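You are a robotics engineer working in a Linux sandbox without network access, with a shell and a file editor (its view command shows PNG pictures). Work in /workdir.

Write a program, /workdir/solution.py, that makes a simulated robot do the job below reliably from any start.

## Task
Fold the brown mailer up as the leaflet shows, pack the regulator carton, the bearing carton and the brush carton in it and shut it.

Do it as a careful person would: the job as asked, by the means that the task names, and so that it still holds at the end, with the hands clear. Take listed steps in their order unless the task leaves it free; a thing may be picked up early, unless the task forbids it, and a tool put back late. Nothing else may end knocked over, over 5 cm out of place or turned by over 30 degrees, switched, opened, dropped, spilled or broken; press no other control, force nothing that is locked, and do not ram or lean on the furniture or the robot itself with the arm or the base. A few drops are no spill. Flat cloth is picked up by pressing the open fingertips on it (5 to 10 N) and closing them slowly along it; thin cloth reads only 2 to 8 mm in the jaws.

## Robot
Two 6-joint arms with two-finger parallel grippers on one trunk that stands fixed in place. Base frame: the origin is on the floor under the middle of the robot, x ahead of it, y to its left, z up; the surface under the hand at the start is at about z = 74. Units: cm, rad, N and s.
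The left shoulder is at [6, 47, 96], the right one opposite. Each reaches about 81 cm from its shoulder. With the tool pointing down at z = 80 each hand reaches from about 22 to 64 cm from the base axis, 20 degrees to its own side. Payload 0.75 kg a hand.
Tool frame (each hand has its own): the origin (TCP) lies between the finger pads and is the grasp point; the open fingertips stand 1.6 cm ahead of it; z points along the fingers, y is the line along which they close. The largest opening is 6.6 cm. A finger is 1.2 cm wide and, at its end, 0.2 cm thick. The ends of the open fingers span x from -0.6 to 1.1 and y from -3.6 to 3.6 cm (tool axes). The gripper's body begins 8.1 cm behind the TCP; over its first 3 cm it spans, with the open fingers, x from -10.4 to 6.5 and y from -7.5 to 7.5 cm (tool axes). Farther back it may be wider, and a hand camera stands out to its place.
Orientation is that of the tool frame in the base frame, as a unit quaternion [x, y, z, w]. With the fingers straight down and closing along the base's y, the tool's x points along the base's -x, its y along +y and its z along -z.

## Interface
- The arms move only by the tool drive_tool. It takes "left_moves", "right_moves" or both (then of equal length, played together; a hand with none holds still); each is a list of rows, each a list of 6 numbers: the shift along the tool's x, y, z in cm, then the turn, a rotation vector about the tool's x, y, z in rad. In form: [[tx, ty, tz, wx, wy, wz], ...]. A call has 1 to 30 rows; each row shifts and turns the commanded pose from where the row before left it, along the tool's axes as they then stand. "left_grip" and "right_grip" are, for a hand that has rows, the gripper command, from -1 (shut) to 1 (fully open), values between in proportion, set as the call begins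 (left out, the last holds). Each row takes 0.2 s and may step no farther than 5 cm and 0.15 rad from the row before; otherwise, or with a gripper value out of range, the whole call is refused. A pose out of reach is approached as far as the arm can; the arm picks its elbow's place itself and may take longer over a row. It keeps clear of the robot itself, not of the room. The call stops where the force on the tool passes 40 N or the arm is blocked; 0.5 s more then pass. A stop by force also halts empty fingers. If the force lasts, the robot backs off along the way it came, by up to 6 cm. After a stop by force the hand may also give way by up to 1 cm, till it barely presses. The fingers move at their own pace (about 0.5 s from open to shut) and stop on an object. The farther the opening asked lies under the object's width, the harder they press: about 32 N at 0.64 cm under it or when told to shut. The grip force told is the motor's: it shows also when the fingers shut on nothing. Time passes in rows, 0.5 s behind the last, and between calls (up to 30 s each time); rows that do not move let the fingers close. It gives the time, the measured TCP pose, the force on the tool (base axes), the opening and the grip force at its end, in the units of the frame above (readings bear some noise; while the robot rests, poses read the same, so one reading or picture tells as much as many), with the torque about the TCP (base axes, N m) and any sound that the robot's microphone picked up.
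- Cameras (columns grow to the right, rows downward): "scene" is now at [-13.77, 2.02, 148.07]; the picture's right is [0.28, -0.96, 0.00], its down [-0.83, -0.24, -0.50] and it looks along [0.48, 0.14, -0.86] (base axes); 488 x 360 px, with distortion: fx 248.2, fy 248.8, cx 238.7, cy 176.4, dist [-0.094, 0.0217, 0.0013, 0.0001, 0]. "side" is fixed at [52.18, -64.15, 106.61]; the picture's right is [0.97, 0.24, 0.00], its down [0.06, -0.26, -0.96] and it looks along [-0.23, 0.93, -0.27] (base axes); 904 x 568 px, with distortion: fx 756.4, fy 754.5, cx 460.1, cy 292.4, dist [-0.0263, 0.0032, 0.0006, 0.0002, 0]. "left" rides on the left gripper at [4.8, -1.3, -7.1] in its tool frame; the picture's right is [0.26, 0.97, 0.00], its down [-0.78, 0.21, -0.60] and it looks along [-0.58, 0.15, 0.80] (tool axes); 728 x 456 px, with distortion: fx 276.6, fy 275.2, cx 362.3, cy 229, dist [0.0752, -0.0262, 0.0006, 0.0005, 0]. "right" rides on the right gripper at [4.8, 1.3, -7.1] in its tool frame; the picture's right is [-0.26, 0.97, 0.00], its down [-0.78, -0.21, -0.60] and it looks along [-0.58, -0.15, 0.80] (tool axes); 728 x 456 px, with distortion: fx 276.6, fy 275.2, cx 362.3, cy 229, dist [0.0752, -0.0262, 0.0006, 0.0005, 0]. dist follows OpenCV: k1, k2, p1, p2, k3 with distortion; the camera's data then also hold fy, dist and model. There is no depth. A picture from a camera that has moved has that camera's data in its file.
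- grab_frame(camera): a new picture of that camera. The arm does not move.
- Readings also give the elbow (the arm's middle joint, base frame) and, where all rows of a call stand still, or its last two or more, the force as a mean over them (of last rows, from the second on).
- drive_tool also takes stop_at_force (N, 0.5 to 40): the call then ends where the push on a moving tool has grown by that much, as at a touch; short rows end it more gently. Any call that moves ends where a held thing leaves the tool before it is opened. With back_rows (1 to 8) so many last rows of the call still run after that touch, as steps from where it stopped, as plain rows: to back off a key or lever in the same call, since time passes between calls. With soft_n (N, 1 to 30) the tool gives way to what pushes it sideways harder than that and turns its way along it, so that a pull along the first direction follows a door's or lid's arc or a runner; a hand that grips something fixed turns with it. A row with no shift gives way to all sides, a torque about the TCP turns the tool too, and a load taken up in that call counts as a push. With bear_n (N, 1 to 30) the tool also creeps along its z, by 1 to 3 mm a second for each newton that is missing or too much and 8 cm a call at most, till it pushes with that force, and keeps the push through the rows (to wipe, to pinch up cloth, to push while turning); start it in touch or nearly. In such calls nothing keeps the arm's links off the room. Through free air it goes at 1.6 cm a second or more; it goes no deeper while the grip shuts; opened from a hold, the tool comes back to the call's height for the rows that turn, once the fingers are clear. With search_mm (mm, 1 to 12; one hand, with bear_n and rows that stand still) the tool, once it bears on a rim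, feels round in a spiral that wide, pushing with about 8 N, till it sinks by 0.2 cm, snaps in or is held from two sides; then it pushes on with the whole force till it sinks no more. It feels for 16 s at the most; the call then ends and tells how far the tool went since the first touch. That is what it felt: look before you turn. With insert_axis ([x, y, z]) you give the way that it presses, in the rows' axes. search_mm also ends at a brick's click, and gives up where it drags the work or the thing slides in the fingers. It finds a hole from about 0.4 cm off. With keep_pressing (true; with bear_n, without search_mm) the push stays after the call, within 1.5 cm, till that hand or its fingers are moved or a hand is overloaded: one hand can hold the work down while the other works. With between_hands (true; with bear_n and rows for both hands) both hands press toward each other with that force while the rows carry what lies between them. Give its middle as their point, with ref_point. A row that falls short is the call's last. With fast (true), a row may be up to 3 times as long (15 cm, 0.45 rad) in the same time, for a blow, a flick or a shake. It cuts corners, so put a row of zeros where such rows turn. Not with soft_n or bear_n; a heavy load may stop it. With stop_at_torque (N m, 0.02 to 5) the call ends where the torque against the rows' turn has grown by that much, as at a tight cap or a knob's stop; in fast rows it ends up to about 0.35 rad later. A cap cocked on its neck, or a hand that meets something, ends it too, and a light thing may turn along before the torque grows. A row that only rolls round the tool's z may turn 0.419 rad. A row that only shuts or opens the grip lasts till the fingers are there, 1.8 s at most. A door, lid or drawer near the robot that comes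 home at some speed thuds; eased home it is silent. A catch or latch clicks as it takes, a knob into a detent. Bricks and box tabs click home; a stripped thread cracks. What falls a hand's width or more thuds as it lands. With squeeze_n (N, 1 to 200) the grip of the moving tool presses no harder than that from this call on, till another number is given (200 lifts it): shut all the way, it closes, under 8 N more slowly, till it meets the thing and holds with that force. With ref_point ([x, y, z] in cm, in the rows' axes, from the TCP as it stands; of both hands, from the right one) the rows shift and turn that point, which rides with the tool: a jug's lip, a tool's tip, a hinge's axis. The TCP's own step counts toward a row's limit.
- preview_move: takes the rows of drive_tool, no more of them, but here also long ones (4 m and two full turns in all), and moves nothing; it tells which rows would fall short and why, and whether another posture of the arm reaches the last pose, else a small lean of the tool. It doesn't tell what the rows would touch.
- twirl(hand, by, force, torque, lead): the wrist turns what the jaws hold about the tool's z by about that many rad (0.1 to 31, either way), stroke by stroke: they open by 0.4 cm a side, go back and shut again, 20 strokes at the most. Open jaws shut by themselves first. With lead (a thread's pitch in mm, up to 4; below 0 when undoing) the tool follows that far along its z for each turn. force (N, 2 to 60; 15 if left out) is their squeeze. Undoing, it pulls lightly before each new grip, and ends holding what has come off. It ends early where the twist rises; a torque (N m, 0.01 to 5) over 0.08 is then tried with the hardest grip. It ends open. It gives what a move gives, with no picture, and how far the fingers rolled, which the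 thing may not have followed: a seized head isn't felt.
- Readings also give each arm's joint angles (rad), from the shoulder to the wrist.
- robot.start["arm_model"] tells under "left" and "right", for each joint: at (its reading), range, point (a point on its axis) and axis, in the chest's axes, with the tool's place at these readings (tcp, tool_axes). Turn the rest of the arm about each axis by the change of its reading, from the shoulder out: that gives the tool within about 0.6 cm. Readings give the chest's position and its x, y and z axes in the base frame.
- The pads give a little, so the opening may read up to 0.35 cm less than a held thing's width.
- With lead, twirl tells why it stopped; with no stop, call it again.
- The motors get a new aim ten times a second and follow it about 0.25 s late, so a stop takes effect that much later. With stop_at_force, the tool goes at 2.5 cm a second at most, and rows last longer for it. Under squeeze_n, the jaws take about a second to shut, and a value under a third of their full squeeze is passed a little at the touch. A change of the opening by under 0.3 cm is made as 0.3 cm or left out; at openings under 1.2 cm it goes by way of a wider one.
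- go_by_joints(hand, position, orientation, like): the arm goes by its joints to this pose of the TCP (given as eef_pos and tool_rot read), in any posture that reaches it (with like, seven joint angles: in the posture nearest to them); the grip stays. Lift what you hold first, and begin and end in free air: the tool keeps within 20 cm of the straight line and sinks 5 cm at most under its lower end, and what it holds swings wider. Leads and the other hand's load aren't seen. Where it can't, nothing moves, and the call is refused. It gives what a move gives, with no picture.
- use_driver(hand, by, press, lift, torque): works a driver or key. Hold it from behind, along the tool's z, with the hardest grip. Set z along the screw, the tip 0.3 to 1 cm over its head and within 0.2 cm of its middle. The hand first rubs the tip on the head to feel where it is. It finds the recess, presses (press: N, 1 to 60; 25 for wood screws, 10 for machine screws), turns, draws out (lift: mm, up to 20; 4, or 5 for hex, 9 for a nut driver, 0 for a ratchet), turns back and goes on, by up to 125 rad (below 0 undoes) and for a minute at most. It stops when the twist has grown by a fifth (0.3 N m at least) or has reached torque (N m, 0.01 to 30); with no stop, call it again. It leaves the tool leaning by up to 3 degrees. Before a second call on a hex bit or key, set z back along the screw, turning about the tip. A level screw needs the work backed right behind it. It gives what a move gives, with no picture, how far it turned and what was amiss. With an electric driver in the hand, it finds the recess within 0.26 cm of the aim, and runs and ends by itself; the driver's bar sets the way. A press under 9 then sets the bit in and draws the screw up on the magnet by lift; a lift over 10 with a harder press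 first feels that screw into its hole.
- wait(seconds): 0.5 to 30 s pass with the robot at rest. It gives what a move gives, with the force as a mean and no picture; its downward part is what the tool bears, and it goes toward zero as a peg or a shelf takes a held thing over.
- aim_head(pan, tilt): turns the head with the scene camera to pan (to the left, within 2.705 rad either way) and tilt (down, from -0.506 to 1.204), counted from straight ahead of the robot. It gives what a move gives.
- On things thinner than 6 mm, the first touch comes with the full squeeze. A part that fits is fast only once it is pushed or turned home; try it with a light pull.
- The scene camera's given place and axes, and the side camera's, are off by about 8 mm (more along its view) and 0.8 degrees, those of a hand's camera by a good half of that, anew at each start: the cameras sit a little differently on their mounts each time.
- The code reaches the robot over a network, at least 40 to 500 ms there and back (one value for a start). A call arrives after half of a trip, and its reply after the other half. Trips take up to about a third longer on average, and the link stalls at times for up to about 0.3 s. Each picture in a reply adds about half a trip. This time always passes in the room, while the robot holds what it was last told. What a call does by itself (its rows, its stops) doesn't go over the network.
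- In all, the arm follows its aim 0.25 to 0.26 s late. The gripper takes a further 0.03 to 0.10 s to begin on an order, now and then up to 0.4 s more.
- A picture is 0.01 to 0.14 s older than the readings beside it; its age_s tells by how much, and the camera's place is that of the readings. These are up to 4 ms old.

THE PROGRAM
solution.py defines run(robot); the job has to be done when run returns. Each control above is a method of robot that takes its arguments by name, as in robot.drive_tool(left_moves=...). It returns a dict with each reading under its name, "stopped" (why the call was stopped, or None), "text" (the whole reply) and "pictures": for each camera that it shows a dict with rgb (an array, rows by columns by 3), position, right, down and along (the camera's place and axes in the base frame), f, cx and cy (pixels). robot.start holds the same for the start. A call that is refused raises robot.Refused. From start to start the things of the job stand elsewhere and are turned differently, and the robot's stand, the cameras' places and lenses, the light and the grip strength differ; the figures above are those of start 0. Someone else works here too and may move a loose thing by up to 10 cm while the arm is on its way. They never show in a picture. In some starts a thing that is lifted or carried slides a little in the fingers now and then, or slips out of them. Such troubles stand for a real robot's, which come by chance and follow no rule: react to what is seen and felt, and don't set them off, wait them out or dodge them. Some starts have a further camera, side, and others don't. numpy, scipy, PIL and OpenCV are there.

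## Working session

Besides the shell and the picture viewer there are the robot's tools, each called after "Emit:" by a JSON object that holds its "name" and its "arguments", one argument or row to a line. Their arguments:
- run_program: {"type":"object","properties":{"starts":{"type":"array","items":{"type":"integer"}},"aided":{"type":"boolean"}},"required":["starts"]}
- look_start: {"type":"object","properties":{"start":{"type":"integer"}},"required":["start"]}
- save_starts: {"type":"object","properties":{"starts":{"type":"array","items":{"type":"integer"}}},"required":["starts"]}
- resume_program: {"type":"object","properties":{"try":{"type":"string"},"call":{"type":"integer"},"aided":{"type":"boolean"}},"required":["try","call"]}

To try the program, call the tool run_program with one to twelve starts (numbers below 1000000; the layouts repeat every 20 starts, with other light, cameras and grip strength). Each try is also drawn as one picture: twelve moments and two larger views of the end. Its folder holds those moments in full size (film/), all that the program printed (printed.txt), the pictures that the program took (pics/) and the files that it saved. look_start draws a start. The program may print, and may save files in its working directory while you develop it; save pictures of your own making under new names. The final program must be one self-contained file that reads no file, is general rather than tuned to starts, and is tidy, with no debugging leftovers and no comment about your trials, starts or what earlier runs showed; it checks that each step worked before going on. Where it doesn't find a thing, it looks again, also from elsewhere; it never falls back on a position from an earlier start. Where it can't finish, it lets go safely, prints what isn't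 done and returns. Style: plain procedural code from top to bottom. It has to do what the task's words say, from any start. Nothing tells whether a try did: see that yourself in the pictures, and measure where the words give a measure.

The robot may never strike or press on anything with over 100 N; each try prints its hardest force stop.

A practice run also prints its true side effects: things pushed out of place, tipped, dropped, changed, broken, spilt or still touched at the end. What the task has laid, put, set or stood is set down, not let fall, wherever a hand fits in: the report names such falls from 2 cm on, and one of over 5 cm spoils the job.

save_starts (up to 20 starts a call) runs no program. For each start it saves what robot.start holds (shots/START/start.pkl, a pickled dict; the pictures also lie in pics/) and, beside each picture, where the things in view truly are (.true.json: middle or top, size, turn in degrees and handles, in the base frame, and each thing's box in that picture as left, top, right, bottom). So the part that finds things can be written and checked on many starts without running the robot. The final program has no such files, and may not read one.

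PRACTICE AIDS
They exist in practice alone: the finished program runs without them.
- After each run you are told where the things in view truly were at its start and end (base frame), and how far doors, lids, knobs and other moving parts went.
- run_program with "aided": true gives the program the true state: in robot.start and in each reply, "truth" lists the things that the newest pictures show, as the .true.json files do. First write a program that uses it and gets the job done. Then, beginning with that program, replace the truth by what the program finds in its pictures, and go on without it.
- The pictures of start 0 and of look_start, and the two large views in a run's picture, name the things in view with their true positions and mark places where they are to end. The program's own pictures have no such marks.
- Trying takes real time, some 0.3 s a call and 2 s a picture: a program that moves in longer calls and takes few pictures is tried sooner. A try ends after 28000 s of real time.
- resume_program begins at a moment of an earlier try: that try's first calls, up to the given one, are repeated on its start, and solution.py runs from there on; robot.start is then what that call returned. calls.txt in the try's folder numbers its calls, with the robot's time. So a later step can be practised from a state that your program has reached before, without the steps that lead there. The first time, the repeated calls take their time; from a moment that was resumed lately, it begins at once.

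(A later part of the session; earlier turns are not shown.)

Emit:
{"name": "run_program", "arguments": {
  "starts": [10,0],
  "aided": true
}}

```text
start 10: the program crashed; ended at 238 s after 153 calls; force stops 0; side effects: mailer is still touched; picture: runs/049_start10/film.png
truly, at the start (base frame, cm): brown mailer middle [35.5, 1.3, 74.1], turned -93.0 degrees; regulator carton middle [36.8, -30.8, 75.0], turned 1.0 degrees; brown mailer inside top [35.9, 1.3, 74.3], turned -93.0 degrees; bearing carton middle [62.8, -21.8, 74.8], turned 87.0 degrees; brush carton middle [48.1, -28.0, 74.8], turned 67.0 degrees; brown mailer front wall middle [26.4, 1.7, 74.1], turned to -0.0 degrees (shut 90.0, open 0.0); brown mailer back wall middle [44.6, 0.9, 74.1], turned to -0.0 degrees (shut 90.0, open 0.0); brown mailer right outer wall middle [34.9, -10.9, 74.1], turned to -0.0 degrees (shut 90.0, open 0.0); brown mailer left outer wall middle [36.0, 13.6, 74.1], turned to -0.0 degrees (shut 90.0, open 0.0); large heat sink middle [39.2, -43.3, 75.4], turned -84.0 degrees; brown mailer right front ear middle [26.0, -9.3, 74.1], turned to -0.0 degrees (shut 90.0, open 0.0); brown mailer right back ear middle [43.9, -10.1, 74.1], turned to 0.0 degrees (shut 90.0, open 0.0); brown mailer left front ear middle [27.0, 12.7, 74.1], turned to -0.0 degrees (shut 90.0, open 0.0); lead frame middle [49.9, -44.6, 74.4], turned -98.0 degrees; brown mailer left back ear middle [44.9, 11.9, 74.1], turned to 0.0 degrees (shut 90.0, open 0.0); brown mailer right wall top middle [34.8, -14.7, 74.1], turned to 0.0 degrees (shut 90.0, open 0.0)
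truly, at the end (base frame, cm): brown mailer middle [37.3, -0.2, 74.1], turned -107.0 degrees; regulator carton middle [36.8, -30.8, 75.0], turned 1.0 degrees; brown mailer inside top [37.6, -0.3, 74.3], turned -107.0 degrees; bearing carton middle [62.8, -21.8, 74.8], turned 87.0 degrees; brush carton middle [48.1, -28.0, 74.8], turned 67.0 degrees; brown mailer right outer wall middle [33.7, -12.0, 74.2], turned to 0.2 degrees (shut 90.0, open 0.0); brown mailer right front ear middle [25.5, -8.1, 74.2], turned to 0.1 degrees (shut 90.0, open 0.0); brown mailer lid middle [54.5, -5.4, 74.2], turned to -0.0 degrees (shut 90.0, open 0.0); brown mailer front wall middle [28.6, 2.4, 74.2], turned to 0.2 degrees (shut 90.0, open 0.0); brown mailer left lid wing middle [57.5, 4.4, 74.2], turned to -0.0 degrees (shut 90.0, open 0.0); brown mailer back wall middle [46.0, -2.8, 74.2], turned to -0.0 degrees (shut 90.0, open 0.0); brown mailer right wall top middle [32.6, -15.6, 74.2], turned to -0.0 degrees (shut 90.0, open 0.0); brown mailer left back ear middle [49.0, 7.8, 74.2], turned to 0.3 degrees (shut 90.0, open 0.0); brown mailer right back ear middle [42.6, -13.3, 74.2], turned to 0.0 degrees (shut 90.0, open 0.0); brown mailer tuck flap middle [62.7, -7.9, 74.2], turned to 0.1 degrees (shut 90.0, open 0.0); brown mailer right inner wall middle [31.5, -19.1, 74.2], turned to -0.0 degrees (shut 90.0, open 0.0)
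truly, parts that move: brown mailer front wall turns from 90 (shut) to 0 (open) degrees: -0 at the start, -0 to 0.2 on the way, 0.2 at the end; brown mailer back wall turns from 90 (shut) to 0 (open) degrees: -0 at the start, -0 to 0.5 on the way, -0 at the end; brown mailer right outer wall turns from 90 (shut) to 0 (open) degrees: -0 at the start, -0 to 0.2 on the way, 0.2 at the end; brown mailer left outer wall turns from 90 (shut) to 0 (open) degrees: -0 at the start, -0 to 0.3 on the way, 0.3 at the end; brown mailer right front ear turns from 90 (shut) to 0 (open) degrees: -0 at the start, -0 to 0.1 on the way, 0.1 at the end; brown mailer right back ear turns from 90 (shut) to 0 (open) degrees: 0 at the start, 0 to 0 on the way, 0 at the end; brown mailer left front ear turns from 90 (shut) to 0 (open) degrees: -0 at the start, -0 to -0 on the way, -0 at the end; brown mailer left back ear turns from 90 (shut) to 0 (open) degrees: 0 at the start, 0 to 0.3 on the way, 0.3 at the end
Traceback (most recent call last):
  File "solution.py", line 3, in run
    def run(robot): go(robot)
                    ~~^^^^^^^
  File "/workdir/job.py", line 61, in go
    for k in keys[keys.index(now):keys.index(until)]: ORDER[k](robot)
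                                                      ~~~~~~~~^^^^^^^
  File "/workdir/job.py", line 9, in stage_c
    (lift_by_tuck if S['tuck'] else lift_by_wing)(robot); mark('k')
    ~~~~~~~~~~~~~~~~~~~~~~~~~~~~~~~~~~~~~~~~~~~~~^^^^^^^
  File "/workdir/first.py", line 124, in lift_by_wing
    if S['ang'].get('wingL', 0) < 22: pry(robot, h, edge, out, 6.02, R); S['ang']['wingL'] = 25; continue
                                      ~~~^^^^^^^^^^^^^^^^^^^^^^^^^^^^^^
  File "/workdir/steps.py", line 35, in pry
    move(robot, {h: [way(a) for a in part]}, step=0.3); rep(f'{part[-1]} load {load():.1f} {(local(tip(h)[0]) - p).round(2)}')
    ~~~~^^^^^^^^^^^^^^^^^^^^^^^^^^^^^^^^^^^^^^^^^^^^^^
  File "/workdir/mot.py", line 69, in move
    q2 = solve(h, t, q); lead = np.clip(lead + 4 * (q2 - q), -SLACK, SLACK); q = q2
  File "/workdir/mot.py", line 56, in solve
    if q is None or (q - S['off'][h] < Q_LOW).any() or (q - S['off'][h] > Q_HIGH).any(): raise ValueError(f'{h} cannot reach {t[0].round(1)} {t[1][:,2].round(2)} {q}')
                                                                                         ^^^^^^^^^^^^^^^^^^^^^^^^^^^^^^^^^^^^^^^^^^^^^^^^^^^^^^^^^^^^^^^^^^^^^^^^^^^^^^
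ValueError: left cannot reach [57.   2.6 78.9] [ 0.3  -0.18 -0.94] [ 0.74053486  1.22306361  0.39751225 -0.08301924  1.17076129  0.4727611 ]

start 0: the program crashed; ended at 189 s after 94 calls; force stops 1, the hardest at 49 N; side effects: kit brushes was dropped, not set down; brush carton was let fall 6 cm into its place; picture: runs/049_start0/film.png
truly, at the start (base frame, cm): brown mailer middle [28.9, 13.6, 74.1], turned -48.0 degrees; regulator carton middle [49.3, -6.3, 75.0], turned 87.0 degrees; brown mailer inside top [29.2, 13.8, 74.3], turned -48.0 degrees; bearing carton middle [58.9, 16.7, 74.8], turned 136.0 degrees; brush carton middle [57.7, 5.0, 74.8], turned -144.0 degrees; brown mailer right front ear middle [29.6, -0.6, 74.1], turned to -0.0 degrees (shut 90.0, open 0.0); brown mailer right inner wall middle [42.2, -1.1, 74.1], turned to 0.0 degrees (shut 90.0, open 0.0); brown mailer right wall top middle [39.7, 1.6, 74.1], turned to 0.0 degrees (shut 90.0, open 0.0); brown mailer right outer wall middle [37.2, 4.4, 74.1], turned to -0.0 degrees (shut 90.0, open 0.0); brown mailer left lid wing middle [35.5, 33.3, 74.1], turned to 0.0 degrees (shut 90.0, open 0.0); brown mailer left back ear middle [28.2, 27.8, 74.1], turned to 0.0 degrees (shut 90.0, open 0.0); brown mailer lid middle [42.4, 25.6, 74.1], turned to -0.0 degrees (shut 90.0, open 0.0); brown mailer back wall middle [35.7, 19.7, 74.1], turned to -0.0 degrees (shut 90.0, open 0.0); brown mailer front wall middle [22.2, 7.5, 74.1], turned to 0.0 degrees (shut 90.0, open 0.0); brown mailer tuck flap middle [48.7, 31.4, 74.1], turned to -0.0 degrees (shut 90.0, open 0.0); brown mailer left outer wall middle [20.7, 22.7, 74.1], turned to -0.0 degrees (shut 90.0,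 open 0.0)
truly, at the end (base frame, cm): brown mailer middle [28.9, 13.6, 74.1], turned -48.0 degrees; regulator carton middle [59.7, -33.5, 75.0], turned -166.0 degrees; brown mailer inside top [29.2, 13.8, 74.3], turned -48.0 degrees; bearing carton middle [58.9, 16.7, 74.8], turned 136.0 degrees; brush carton middle [46.7, 54.8, 75.0], turned 9.0 degrees; brown mailer left lid wing middle [35.5, 33.3, 74.1], turned to 0.0 degrees (shut 90.0, open 0.0); brown mailer left back ear middle [28.2, 27.8, 74.1], turned to 0.0 degrees (shut 90.0, open 0.0); brown mailer left outer wall middle [20.7, 22.7, 74.1], turned to -0.0 degrees (shut 90.0, open 0.0); brown mailer left wall top middle [18.2, 25.5, 74.1], turned to 0.0 degrees (shut 90.0, open 0.0); brown mailer lid middle [42.4, 25.6, 74.1], turned to -0.0 degrees (shut 90.0, open 0.0); brown mailer back wall middle [35.7, 19.7, 74.1], turned to -0.0 degrees (shut 90.0, open 0.0); brown mailer left inner wall middle [15.7, 28.3, 74.1], turned to 0.0 degrees (shut 90.0, open 0.0); brown mailer tuck flap middle [48.7, 31.4, 74.1], turned to -0.0 degrees (shut 90.0, open 0.0); brown mailer left front ear middle [14.9, 15.8, 74.1], turned to -0.0 degrees (shut 90.0, open 0.0); brown mailer right lid wing middle [49.2, 18.0, 74.1], turned to 0.0 degrees (shut 90.0, open 0.0); brown mailer right back ear middle [43.0, 11.4, 74.1], turned to 0.0 degrees (shut 90.0, open 0.0)
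truly, parts that move: brown mailer right front ear turns from 90 (shut) to 0 (open) degrees: -0 at the start, -0 to -0 on the way, -0 at the end; brown mailer right inner wall turns from 90 (shut) to 0 (open) degrees: 0 at the start, 0 to 0 on the way, 0 at the end; brown mailer right wall top turns from 90 (shut) to 0 (open) degrees: 0 at the start, 0 to 0 on the way, 0 at the end; brown mailer right outer wall turns from 90 (shut) to 0 (open) degrees: -0 at the start, -0 to -0 on the way, -0 at the end; brown mailer left lid wing turns from 90 (shut) to 0 (open) degrees: 0 at the start, 0 to 0 on the way, 0 at the end; brown mailer left back ear turns from 90 (shut) to 0 (open) degrees: 0 at the start, 0 to 0 on the way, 0 at the end; brown mailer lid turns from 90 (shut) to 0 (open) degrees: -0 at the start, -0 to -0 on the way, -0 at the end; brown mailer back wall turns from 90 (shut) to 0 (open) degrees: -0 at the start, -0 to -0 on the way, -0 at the end
Traceback (most recent call last):
  File "solution.py", line 3, in run
    def run(robot): go(robot)
                    ~~^^^^^^^
  File "/workdir/job.py", line 61, in go
    for k in keys[keys.index(now):keys.index(until)]: ORDER[k](robot)
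                                                      ~~~~~~~~^^^^^^^
  File "/workdir/job.py", line 7, in stage_b
    box = S['box']; clear_bench(robot, [(box, 1), (V(*NEAR[:2], box[2]), 1), (NEAR, 0), (FOLDING, 0)] if S['tuck'] else [(box, 0), (FOLDING, 0)]); mark('c')
                    ~~~~~~~~~~~^^^^^^^^^^^^^^^^^^^^^^^^^^^^^^^^^^^^^^^^^^^^^^^^^^^^^^^^^^^^^^^^^^^^^^^^^^^^^^^^^^^^^^^^^^^^^^^^^^^^^^^^^^^^^^^^^^
  File "/workdir/pack.py", line 164, in clear_bench
    shift_carton(robot, kind, lid, lambda spot: handy(kind, spot))
    ~~~~~~~~~~~~^^^^^^^^^^^^^^^^^^^^^^^^^^^^^^^^^^^^^^^^^^^^^^^^^^
  File "/workdir/pack.py", line 142, in shift_carton
    if job is None: return rake(robot, kind)
                           ~~~~^^^^^^^^^^^^^
  File "/workdir/pack.py", line 125, in rake
    if job is None: raise Stuck(f'the {kind} carton is out of reach')
                    ^^^^^^^^^^^^^^^^^^^^^^^^^^^^^^^^^^^^^^^^^^^^^^^^^
first.Stuck: the brush carton is out of reach
```

```bash
cd /workdir; cut -c1-170 runs/049_start10/log.txt | sed -n 11,62p; echo; cut -c1-200 runs/049_start0/log.txt | tail -n +14
```

```text
  view 10 right {'points': 187.0, 'share': 0.68} [ 35.1    0.93 -93.23] err [-0.4  -0.37 -0.23]
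  view 11 right {'points': 90.0, 'share': 0.47} [ 35.09   0.95 -93.24] err [-0.41 -0.35 -0.24]
fix [ 0.94 -0.24  0.35 -0.41 -0.99 -0.56] [-1.34 -0.34  0.65  1.97  1.99  0.81] [ 0.49  0.21 -0.54] [-0.11  0.21  0.31] [0.1  0.13 0.  ]
MARK v 26 t 58.9
  view 12 scene regulator [ 35.87 -31.3    1.95] 0.77 true ([36.8, -30.8, 75.0], 1.0)
  view 13 scene bearing [ 60.87 -22.08 -10.53] 0.13 true ([62.8, -21.8, 74.8], 87.0)
  view 14 scene brush [ 46.89 -28.33  67.92] -0.01 true ([48.1, -28.0, 74.8], 67.0)
  view 15 right brush true ([48.1, -28.0, 74.8], 67.0)
  view 16 left brush [ 47.26 -28.4   69.8 ] 0.42 true ([48.1, -28.0, 74.8], 67.0)
MARK c 41 t 84.5
skew 0 0.22
steady 15 6 -3 0 90
  view 17 left {'points': 72.0, 'share': 0.76} [ 35.14   0.94 -93.13] err [-0.36 -0.36 -0.13]
    49 miss [ 0.03  0.   -0.24] F [2.9, -1.5, -2.8] [35.5, 1.3, 74.1] -93.0 0 
    50 miss [-0.12  0.03 -0.17] F [5.5, -4.6, -3.2] [35.5, 1.3, 74.1] -93.0 0 
   force 7.0 load 5.0 [ 0.29 -0.14  0.04] [-0.44  0.2   0.35]
   force 10.5 load 5.0 [ 0.95 -0.55  0.07] [-0.44  0.2   0.35]
   force 14.0 load 6.5 [ 1.02 -0.58  0.07] [-0.44  0.2   0.35]
   force 16.0 load 7.5 [ 1.1  -0.64  0.09] [-0.44  0.2   0.35]
    58 6 load 0.0 [ 5.88 -4.3   0.42] [35.8, 1.1, 74.1] -95.0 0 
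    59 12 load 0.0 [ 6.67 -4.21  1.35] [35.8, 1.1, 74.1] -95.0 0 
    60 25 load 0.0 [ 7.44 -4.52  2.7 ] [35.8, 1.1, 74.1] -95.0 0 
    61 36 load 0.0 [ 6.9  -4.09  3.24] [35.8, 1.1, 74.1] -95.0 0 
    62 70 load 0.0 [ 4.84 -0.47  4.51] [35.8, 1.1, 74.1] -95.0 0 
    63 set [35.8, 1.1, 74.1] -95.0 0 
  view 18 left {'points': 62.0, 'share': 0.68, 'wingL': 0.22} [ 35.4    0.76 -95.26] err [-0.4  -0.34 -0.26]
    67 miss [ 0.03  0.01 -0.2 ] F [-0.3, -0.5, 1.1] [35.8, 1.1, 74.1] -95.0 0 
    68 miss [-0.34  0.37 -0.6 ] F [4.6, -3.4, -1.0] [35.8, 1.1, 74.1] -95.0 0 
   force 11.0 load 8.5 [0.16 0.01 0.04] [ 0.12 -0.39  0.38]
    73 6 load 6.5 [ 0.28 -0.18  0.4 ] [35.8, 1.1, 74.1] -95.0 0 llw=3.7
    74 12 load 0.0 [ 5.06 -2.91  1.52] [35.9, 1.0, 74.1] -96.0 0 llw=0.6
    75 25 load 0.0 [ 5.85 -3.43  2.43] [35.9, 1.0, 74.1] -96.0 0 llw=0.6
    76 36 load 0.0 [ 5.9  -2.96  3.63] [35.9, 1.0, 74.1] -96.0 0 llw=0.6
    77 70 load 0.0 [ 4.85 -0.41  4.81] [35.9, 1.0, 74.1] -96.0 0 llw=0.6
    78 set [35.9, 1.0, 74.1] -96.0 0 llw=0.6
  view 19 left {'points': 69.0, 'share': 0.75, 'wingL': 0.38} [ 35.52   0.68 -96.25] err [-0.38 -0.32 -0.25]
    82 miss [-0.12  0.38 -0.59] F [2.5, -3.3, 0.5] [35.9, 1.0, 74.1] -96.0 0 
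    83 miss [ 0.04 -0.04  0.21] F [-4.3, 3.9, 1.0] [35.9, 1.0, 74.1] -96.0 0 
   force 10.5 load 9.0 [0.17 0.01 0.02] [0.21 0.27 0.37]
    88 6 load 5.0 [ 0.35 -0.53  0.05] [36.0, 0.9, 74.1] -97.0 0 low=0.3 llw=0.4
    89 12 load 6.5 [ 1.08 -0.18  1.23] [36.2, 0.8, 74.1] -98.0 0 bw=0.5 low=0.3 llw=9.5
    90 25 load 0.0 [ 5.89 -3.21  2.5 ] [36.3, 0.7, 74.1] -99.0 0 low=0.3
    91 36 load 0.0 [ 6.   -3.04  3.37] [36.3, 0.7, 74.1] -99.0 0 low=0.3
    92 70 load 0.0 [ 4.6  -0.38  4.66] [36.3, 0.7, 74.1] -99.0 0 low=0.3
    93 set [36.3, 0.7, 74.1] -99.0 0 low=0.3
  view 20 left {'points': 59.0, 'share': 0.65, 'wingL': -0.06} [ 35.85   0.43 -99.  ] err [-0.45 -0.27 -0.  ]
    97 miss [-0.15  0.24 -0.62] F [5.8, -4.6, -0.5] [36.3, 0.7, 74.1] -99.0 0 
    98 miss [-0.18 -0.08  0.04] F [-1.3, 0.9, -2.9] [36.3, 0.7, 74.1] -99.0 0 
   force 10.5 load 9.0 [0.2  0.05 0.03] [ 0.24 -0.07  0.37]
    103 6 load 6.0 [ 0.52 -0.27  0.25] [36.4, 0.6, 74.1] -100.0 0 low=0.3 llw=2.0
    104 12 load 7.5 [ 0.86 -0.15  1.21] [36.5, 0.5, 74.1] -100.0 0 low=0.3 llw=10.5
    105 25 load 0.0 [ 6.03 -3.23  2.46] [36.5, 0.5, 74.1] -101.0 0 low=0.3

MARK v 26 t 57.2
  view 12 scene regulator [49.06 -6.22 90.5 ] 0.81 true ([49.3, -6.3, 75.0], 87.0)
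  view 13 scene bearing [58.39 16.74 48.02] 0.44 true ([58.9, 16.7, 74.8], 136.0)
  view 14 scene brush [57.15  5.07 34.14] 0.22 true ([57.7, 5.0, 74.8], -144.0)
clear regulator ['regulator', 'brush']
   route 6.65
  view 15 right regulator [49.21 -6.22 87.66] 0.74 true ([49.3, -6.3, 75.0], 87.0)
    40 miss [-0.27 -0.42 -0.64] F [7.6, 7.7, -1.3] [28.9, 13.6, 74.1] -48.0 0 
    41 miss [0.18 0.08 0.83] F [-7.0, -5.9, 0.3] [28.9, 13.6, 74.1] -48.0 0 
   pick failed [0.02 0.   0.56] 6.61
clear regulator ['regulator', 'brush']
   route 6.65
  view 16 right regulator [49.18 -6.21 87.8 ] 0.72 true ([49.3, -6.3, 75.0], 87.0)
    47 miss [ 0.1   0.09 -0.23] F [-6.6, -5.6, 1.0] [28.9, 13.6, 74.1] -48.0 0 
    48 miss [ 0.07  0.07 -0.31] F [4.8, 5.3, -1.6] [28.9, 13.6, 74.1] -48.0 0 
   pick regulator miss [-0.14 -0.11 -0.33] w 5.12 {'hand': 'right', 'yaw': np.float64(1.5323176540874197), 'lean': 0, 'mount': -1, 'tilt': 0, 'off': -1.6, 'goal': array([ 59.5       , -33.5       ,  -
   to [  59.5   -33.5  -165.85]
   route 4.39
    53 miss [ 0.23 -0.02  0.71] F [-5.5, -2.6, -1.4] [28.9, 13.6, 74.1] -48.0 0 
    54 miss [-0.    0.26  0.06] F [7.6, 2.3, -1.2] [28.9, 13.6, 74.1] -48.0 0 
    56 miss [0.13 0.1  0.22] F [1.9, 0.7, 0.1] [28.9, 13.6, 74.1] -48.0 0 
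   put regulator [ 0.09 -0.    0.12] 5.12 [-1.7, 0.0, 3.7]
clear brush ['brush']
   route 8.02
   route 6.59
  view 17 left brush [57.72  5.   36.03] 0.58 true ([57.7, 5.0, 74.8], -144.0)
   route 5.51
  view 18 left brush [57.68  4.94 36.28] 0.55 true ([57.7, 5.0, 74.8], -144.0)
   rake brush 42
    66 miss [-0.15  0.23 -0.66] F [3.0, -1.7, -0.3] [28.9, 13.6, 74.1] -48.0 0 
    67 miss [ 0.    0.27 -0.3 ] F [-1.0, 2.0, 0.0] [28.9, 13.6, 74.1] -48.0 0 
  view 19 left brush [51.01 10.61 38.46] 0.41 true ([51.2, 10.5, 74.8], -142.0)
clear brush ['brush']
   route 6.18
  view 20 left brush [ 51.21  10.71 217.11] 0.5 true ([51.2, 10.5, 74.8], -142.0)
   route 7.05
  view 21 left brush [51.09 10.58 38.23] 0.63 true ([51.2, 10.5, 74.8], -142.0)
   route 7.05
  view 22 left brush [51.17 10.69 36.82] 0.48 true ([51.2, 10.5, 74.8], -142.0)
    80 miss [-0.12  0.03 -0.27] F [2.6, -2.7, 0.2] [28.9, 13.6, 74.1] -48.0 0 
    81 miss [0.01 0.09 0.07] F [-5.5, 4.7, 0.0] [28.9, 13.6, 74.1] -48.0 0 
   pick brush miss [-0.09  0.16 -0.37] w 3.5 {'hand': 'left', 'yaw': np.float64(0.6426317756806718), 'lean': 0, 'mount': -1, 'tilt': 0, 'off': -0.7, 'goal': array([43.        , 59.5       , -2.8157935
   to [  43.     59.5  -161.34]
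   route 2.87
86 l aim [-24.3   41.96   8.24] err [ 3.95 -2.    1.57] F [ 0. -3.  4.] w 3.5 stopped in row 22 (left hand): the force on the tool passed its limit at 49 N (the readings are from after the
   lost brush 3.5 time: 172.2
left_eef_pos: [45.01, 55.54, 85.25]
left_tool_rot: [-0.053, 0.998, -0.003, 0.019]
left_contact_force: [-2.5, -2.4, 4.2]
left_moment: [0.41, -1.14, -0.06]
left_grip_width: 3.5
left_finger_f
clear brush ['brush']
   route 6.81
  view 23 left brush true ([46.7, 54.8, 75.0], 9.0)
   route 8.82
  view 24 scene brush [48.77 48.55 57.8 ] 0.44 true ([46.7, 54.8, 75.0], 9.0)
```

```bash
cd /workdir; ls runs/049_start0/film; sed -n 84,90p runs/049_start0/calls.txt | cut -c1-150; python -c "
import cv2,glob,numpy as np
fs=sorted(glob.glob('runs/049_start0/film/*'))
ims=[cv2.resize(cv2.imread(f),(560,400)) for f in fs[-5:-3]]
cv2.imwrite('tmp/a.png',np.hstack(ims)); print(fs[-5:-3])"
```

```text
00_0s.png
01_10s.png
02_25s.png
03_45s.png
04_59s.png
05_70s.png
06_81s.png
07_102s.png
08_123s.png
09_151s.png
10_172s.png
11_189s.png
84 160.4 s drive_tool
85 167.0 s drive_tool
86 172.2 s drive_tool
87 172.9 s drive_tool
88 179.5 s drive_tool
89 183.3 s drive_tool
90 183.3 s grab_frame
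['runs/049_start0/film/07_102s.png', 'runs/049_start0/film/08_123s.png']
```

View /workdir/tmp/a.png

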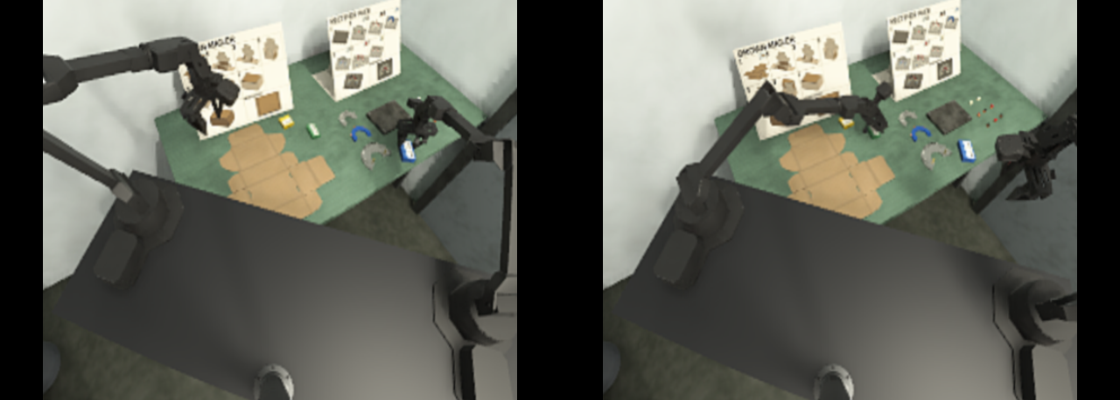

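```bash
cd /workdir; python -c "
import cv2
im=cv2.imread('runs/049_start0/film/10_172s.png'); h,w=im.shape[:2]; cv2.imwrite('tmp/a.png',cv2.resize(im[:h*6//10,:w*6//10],(640,440)))"
```

```text
(no output)
```

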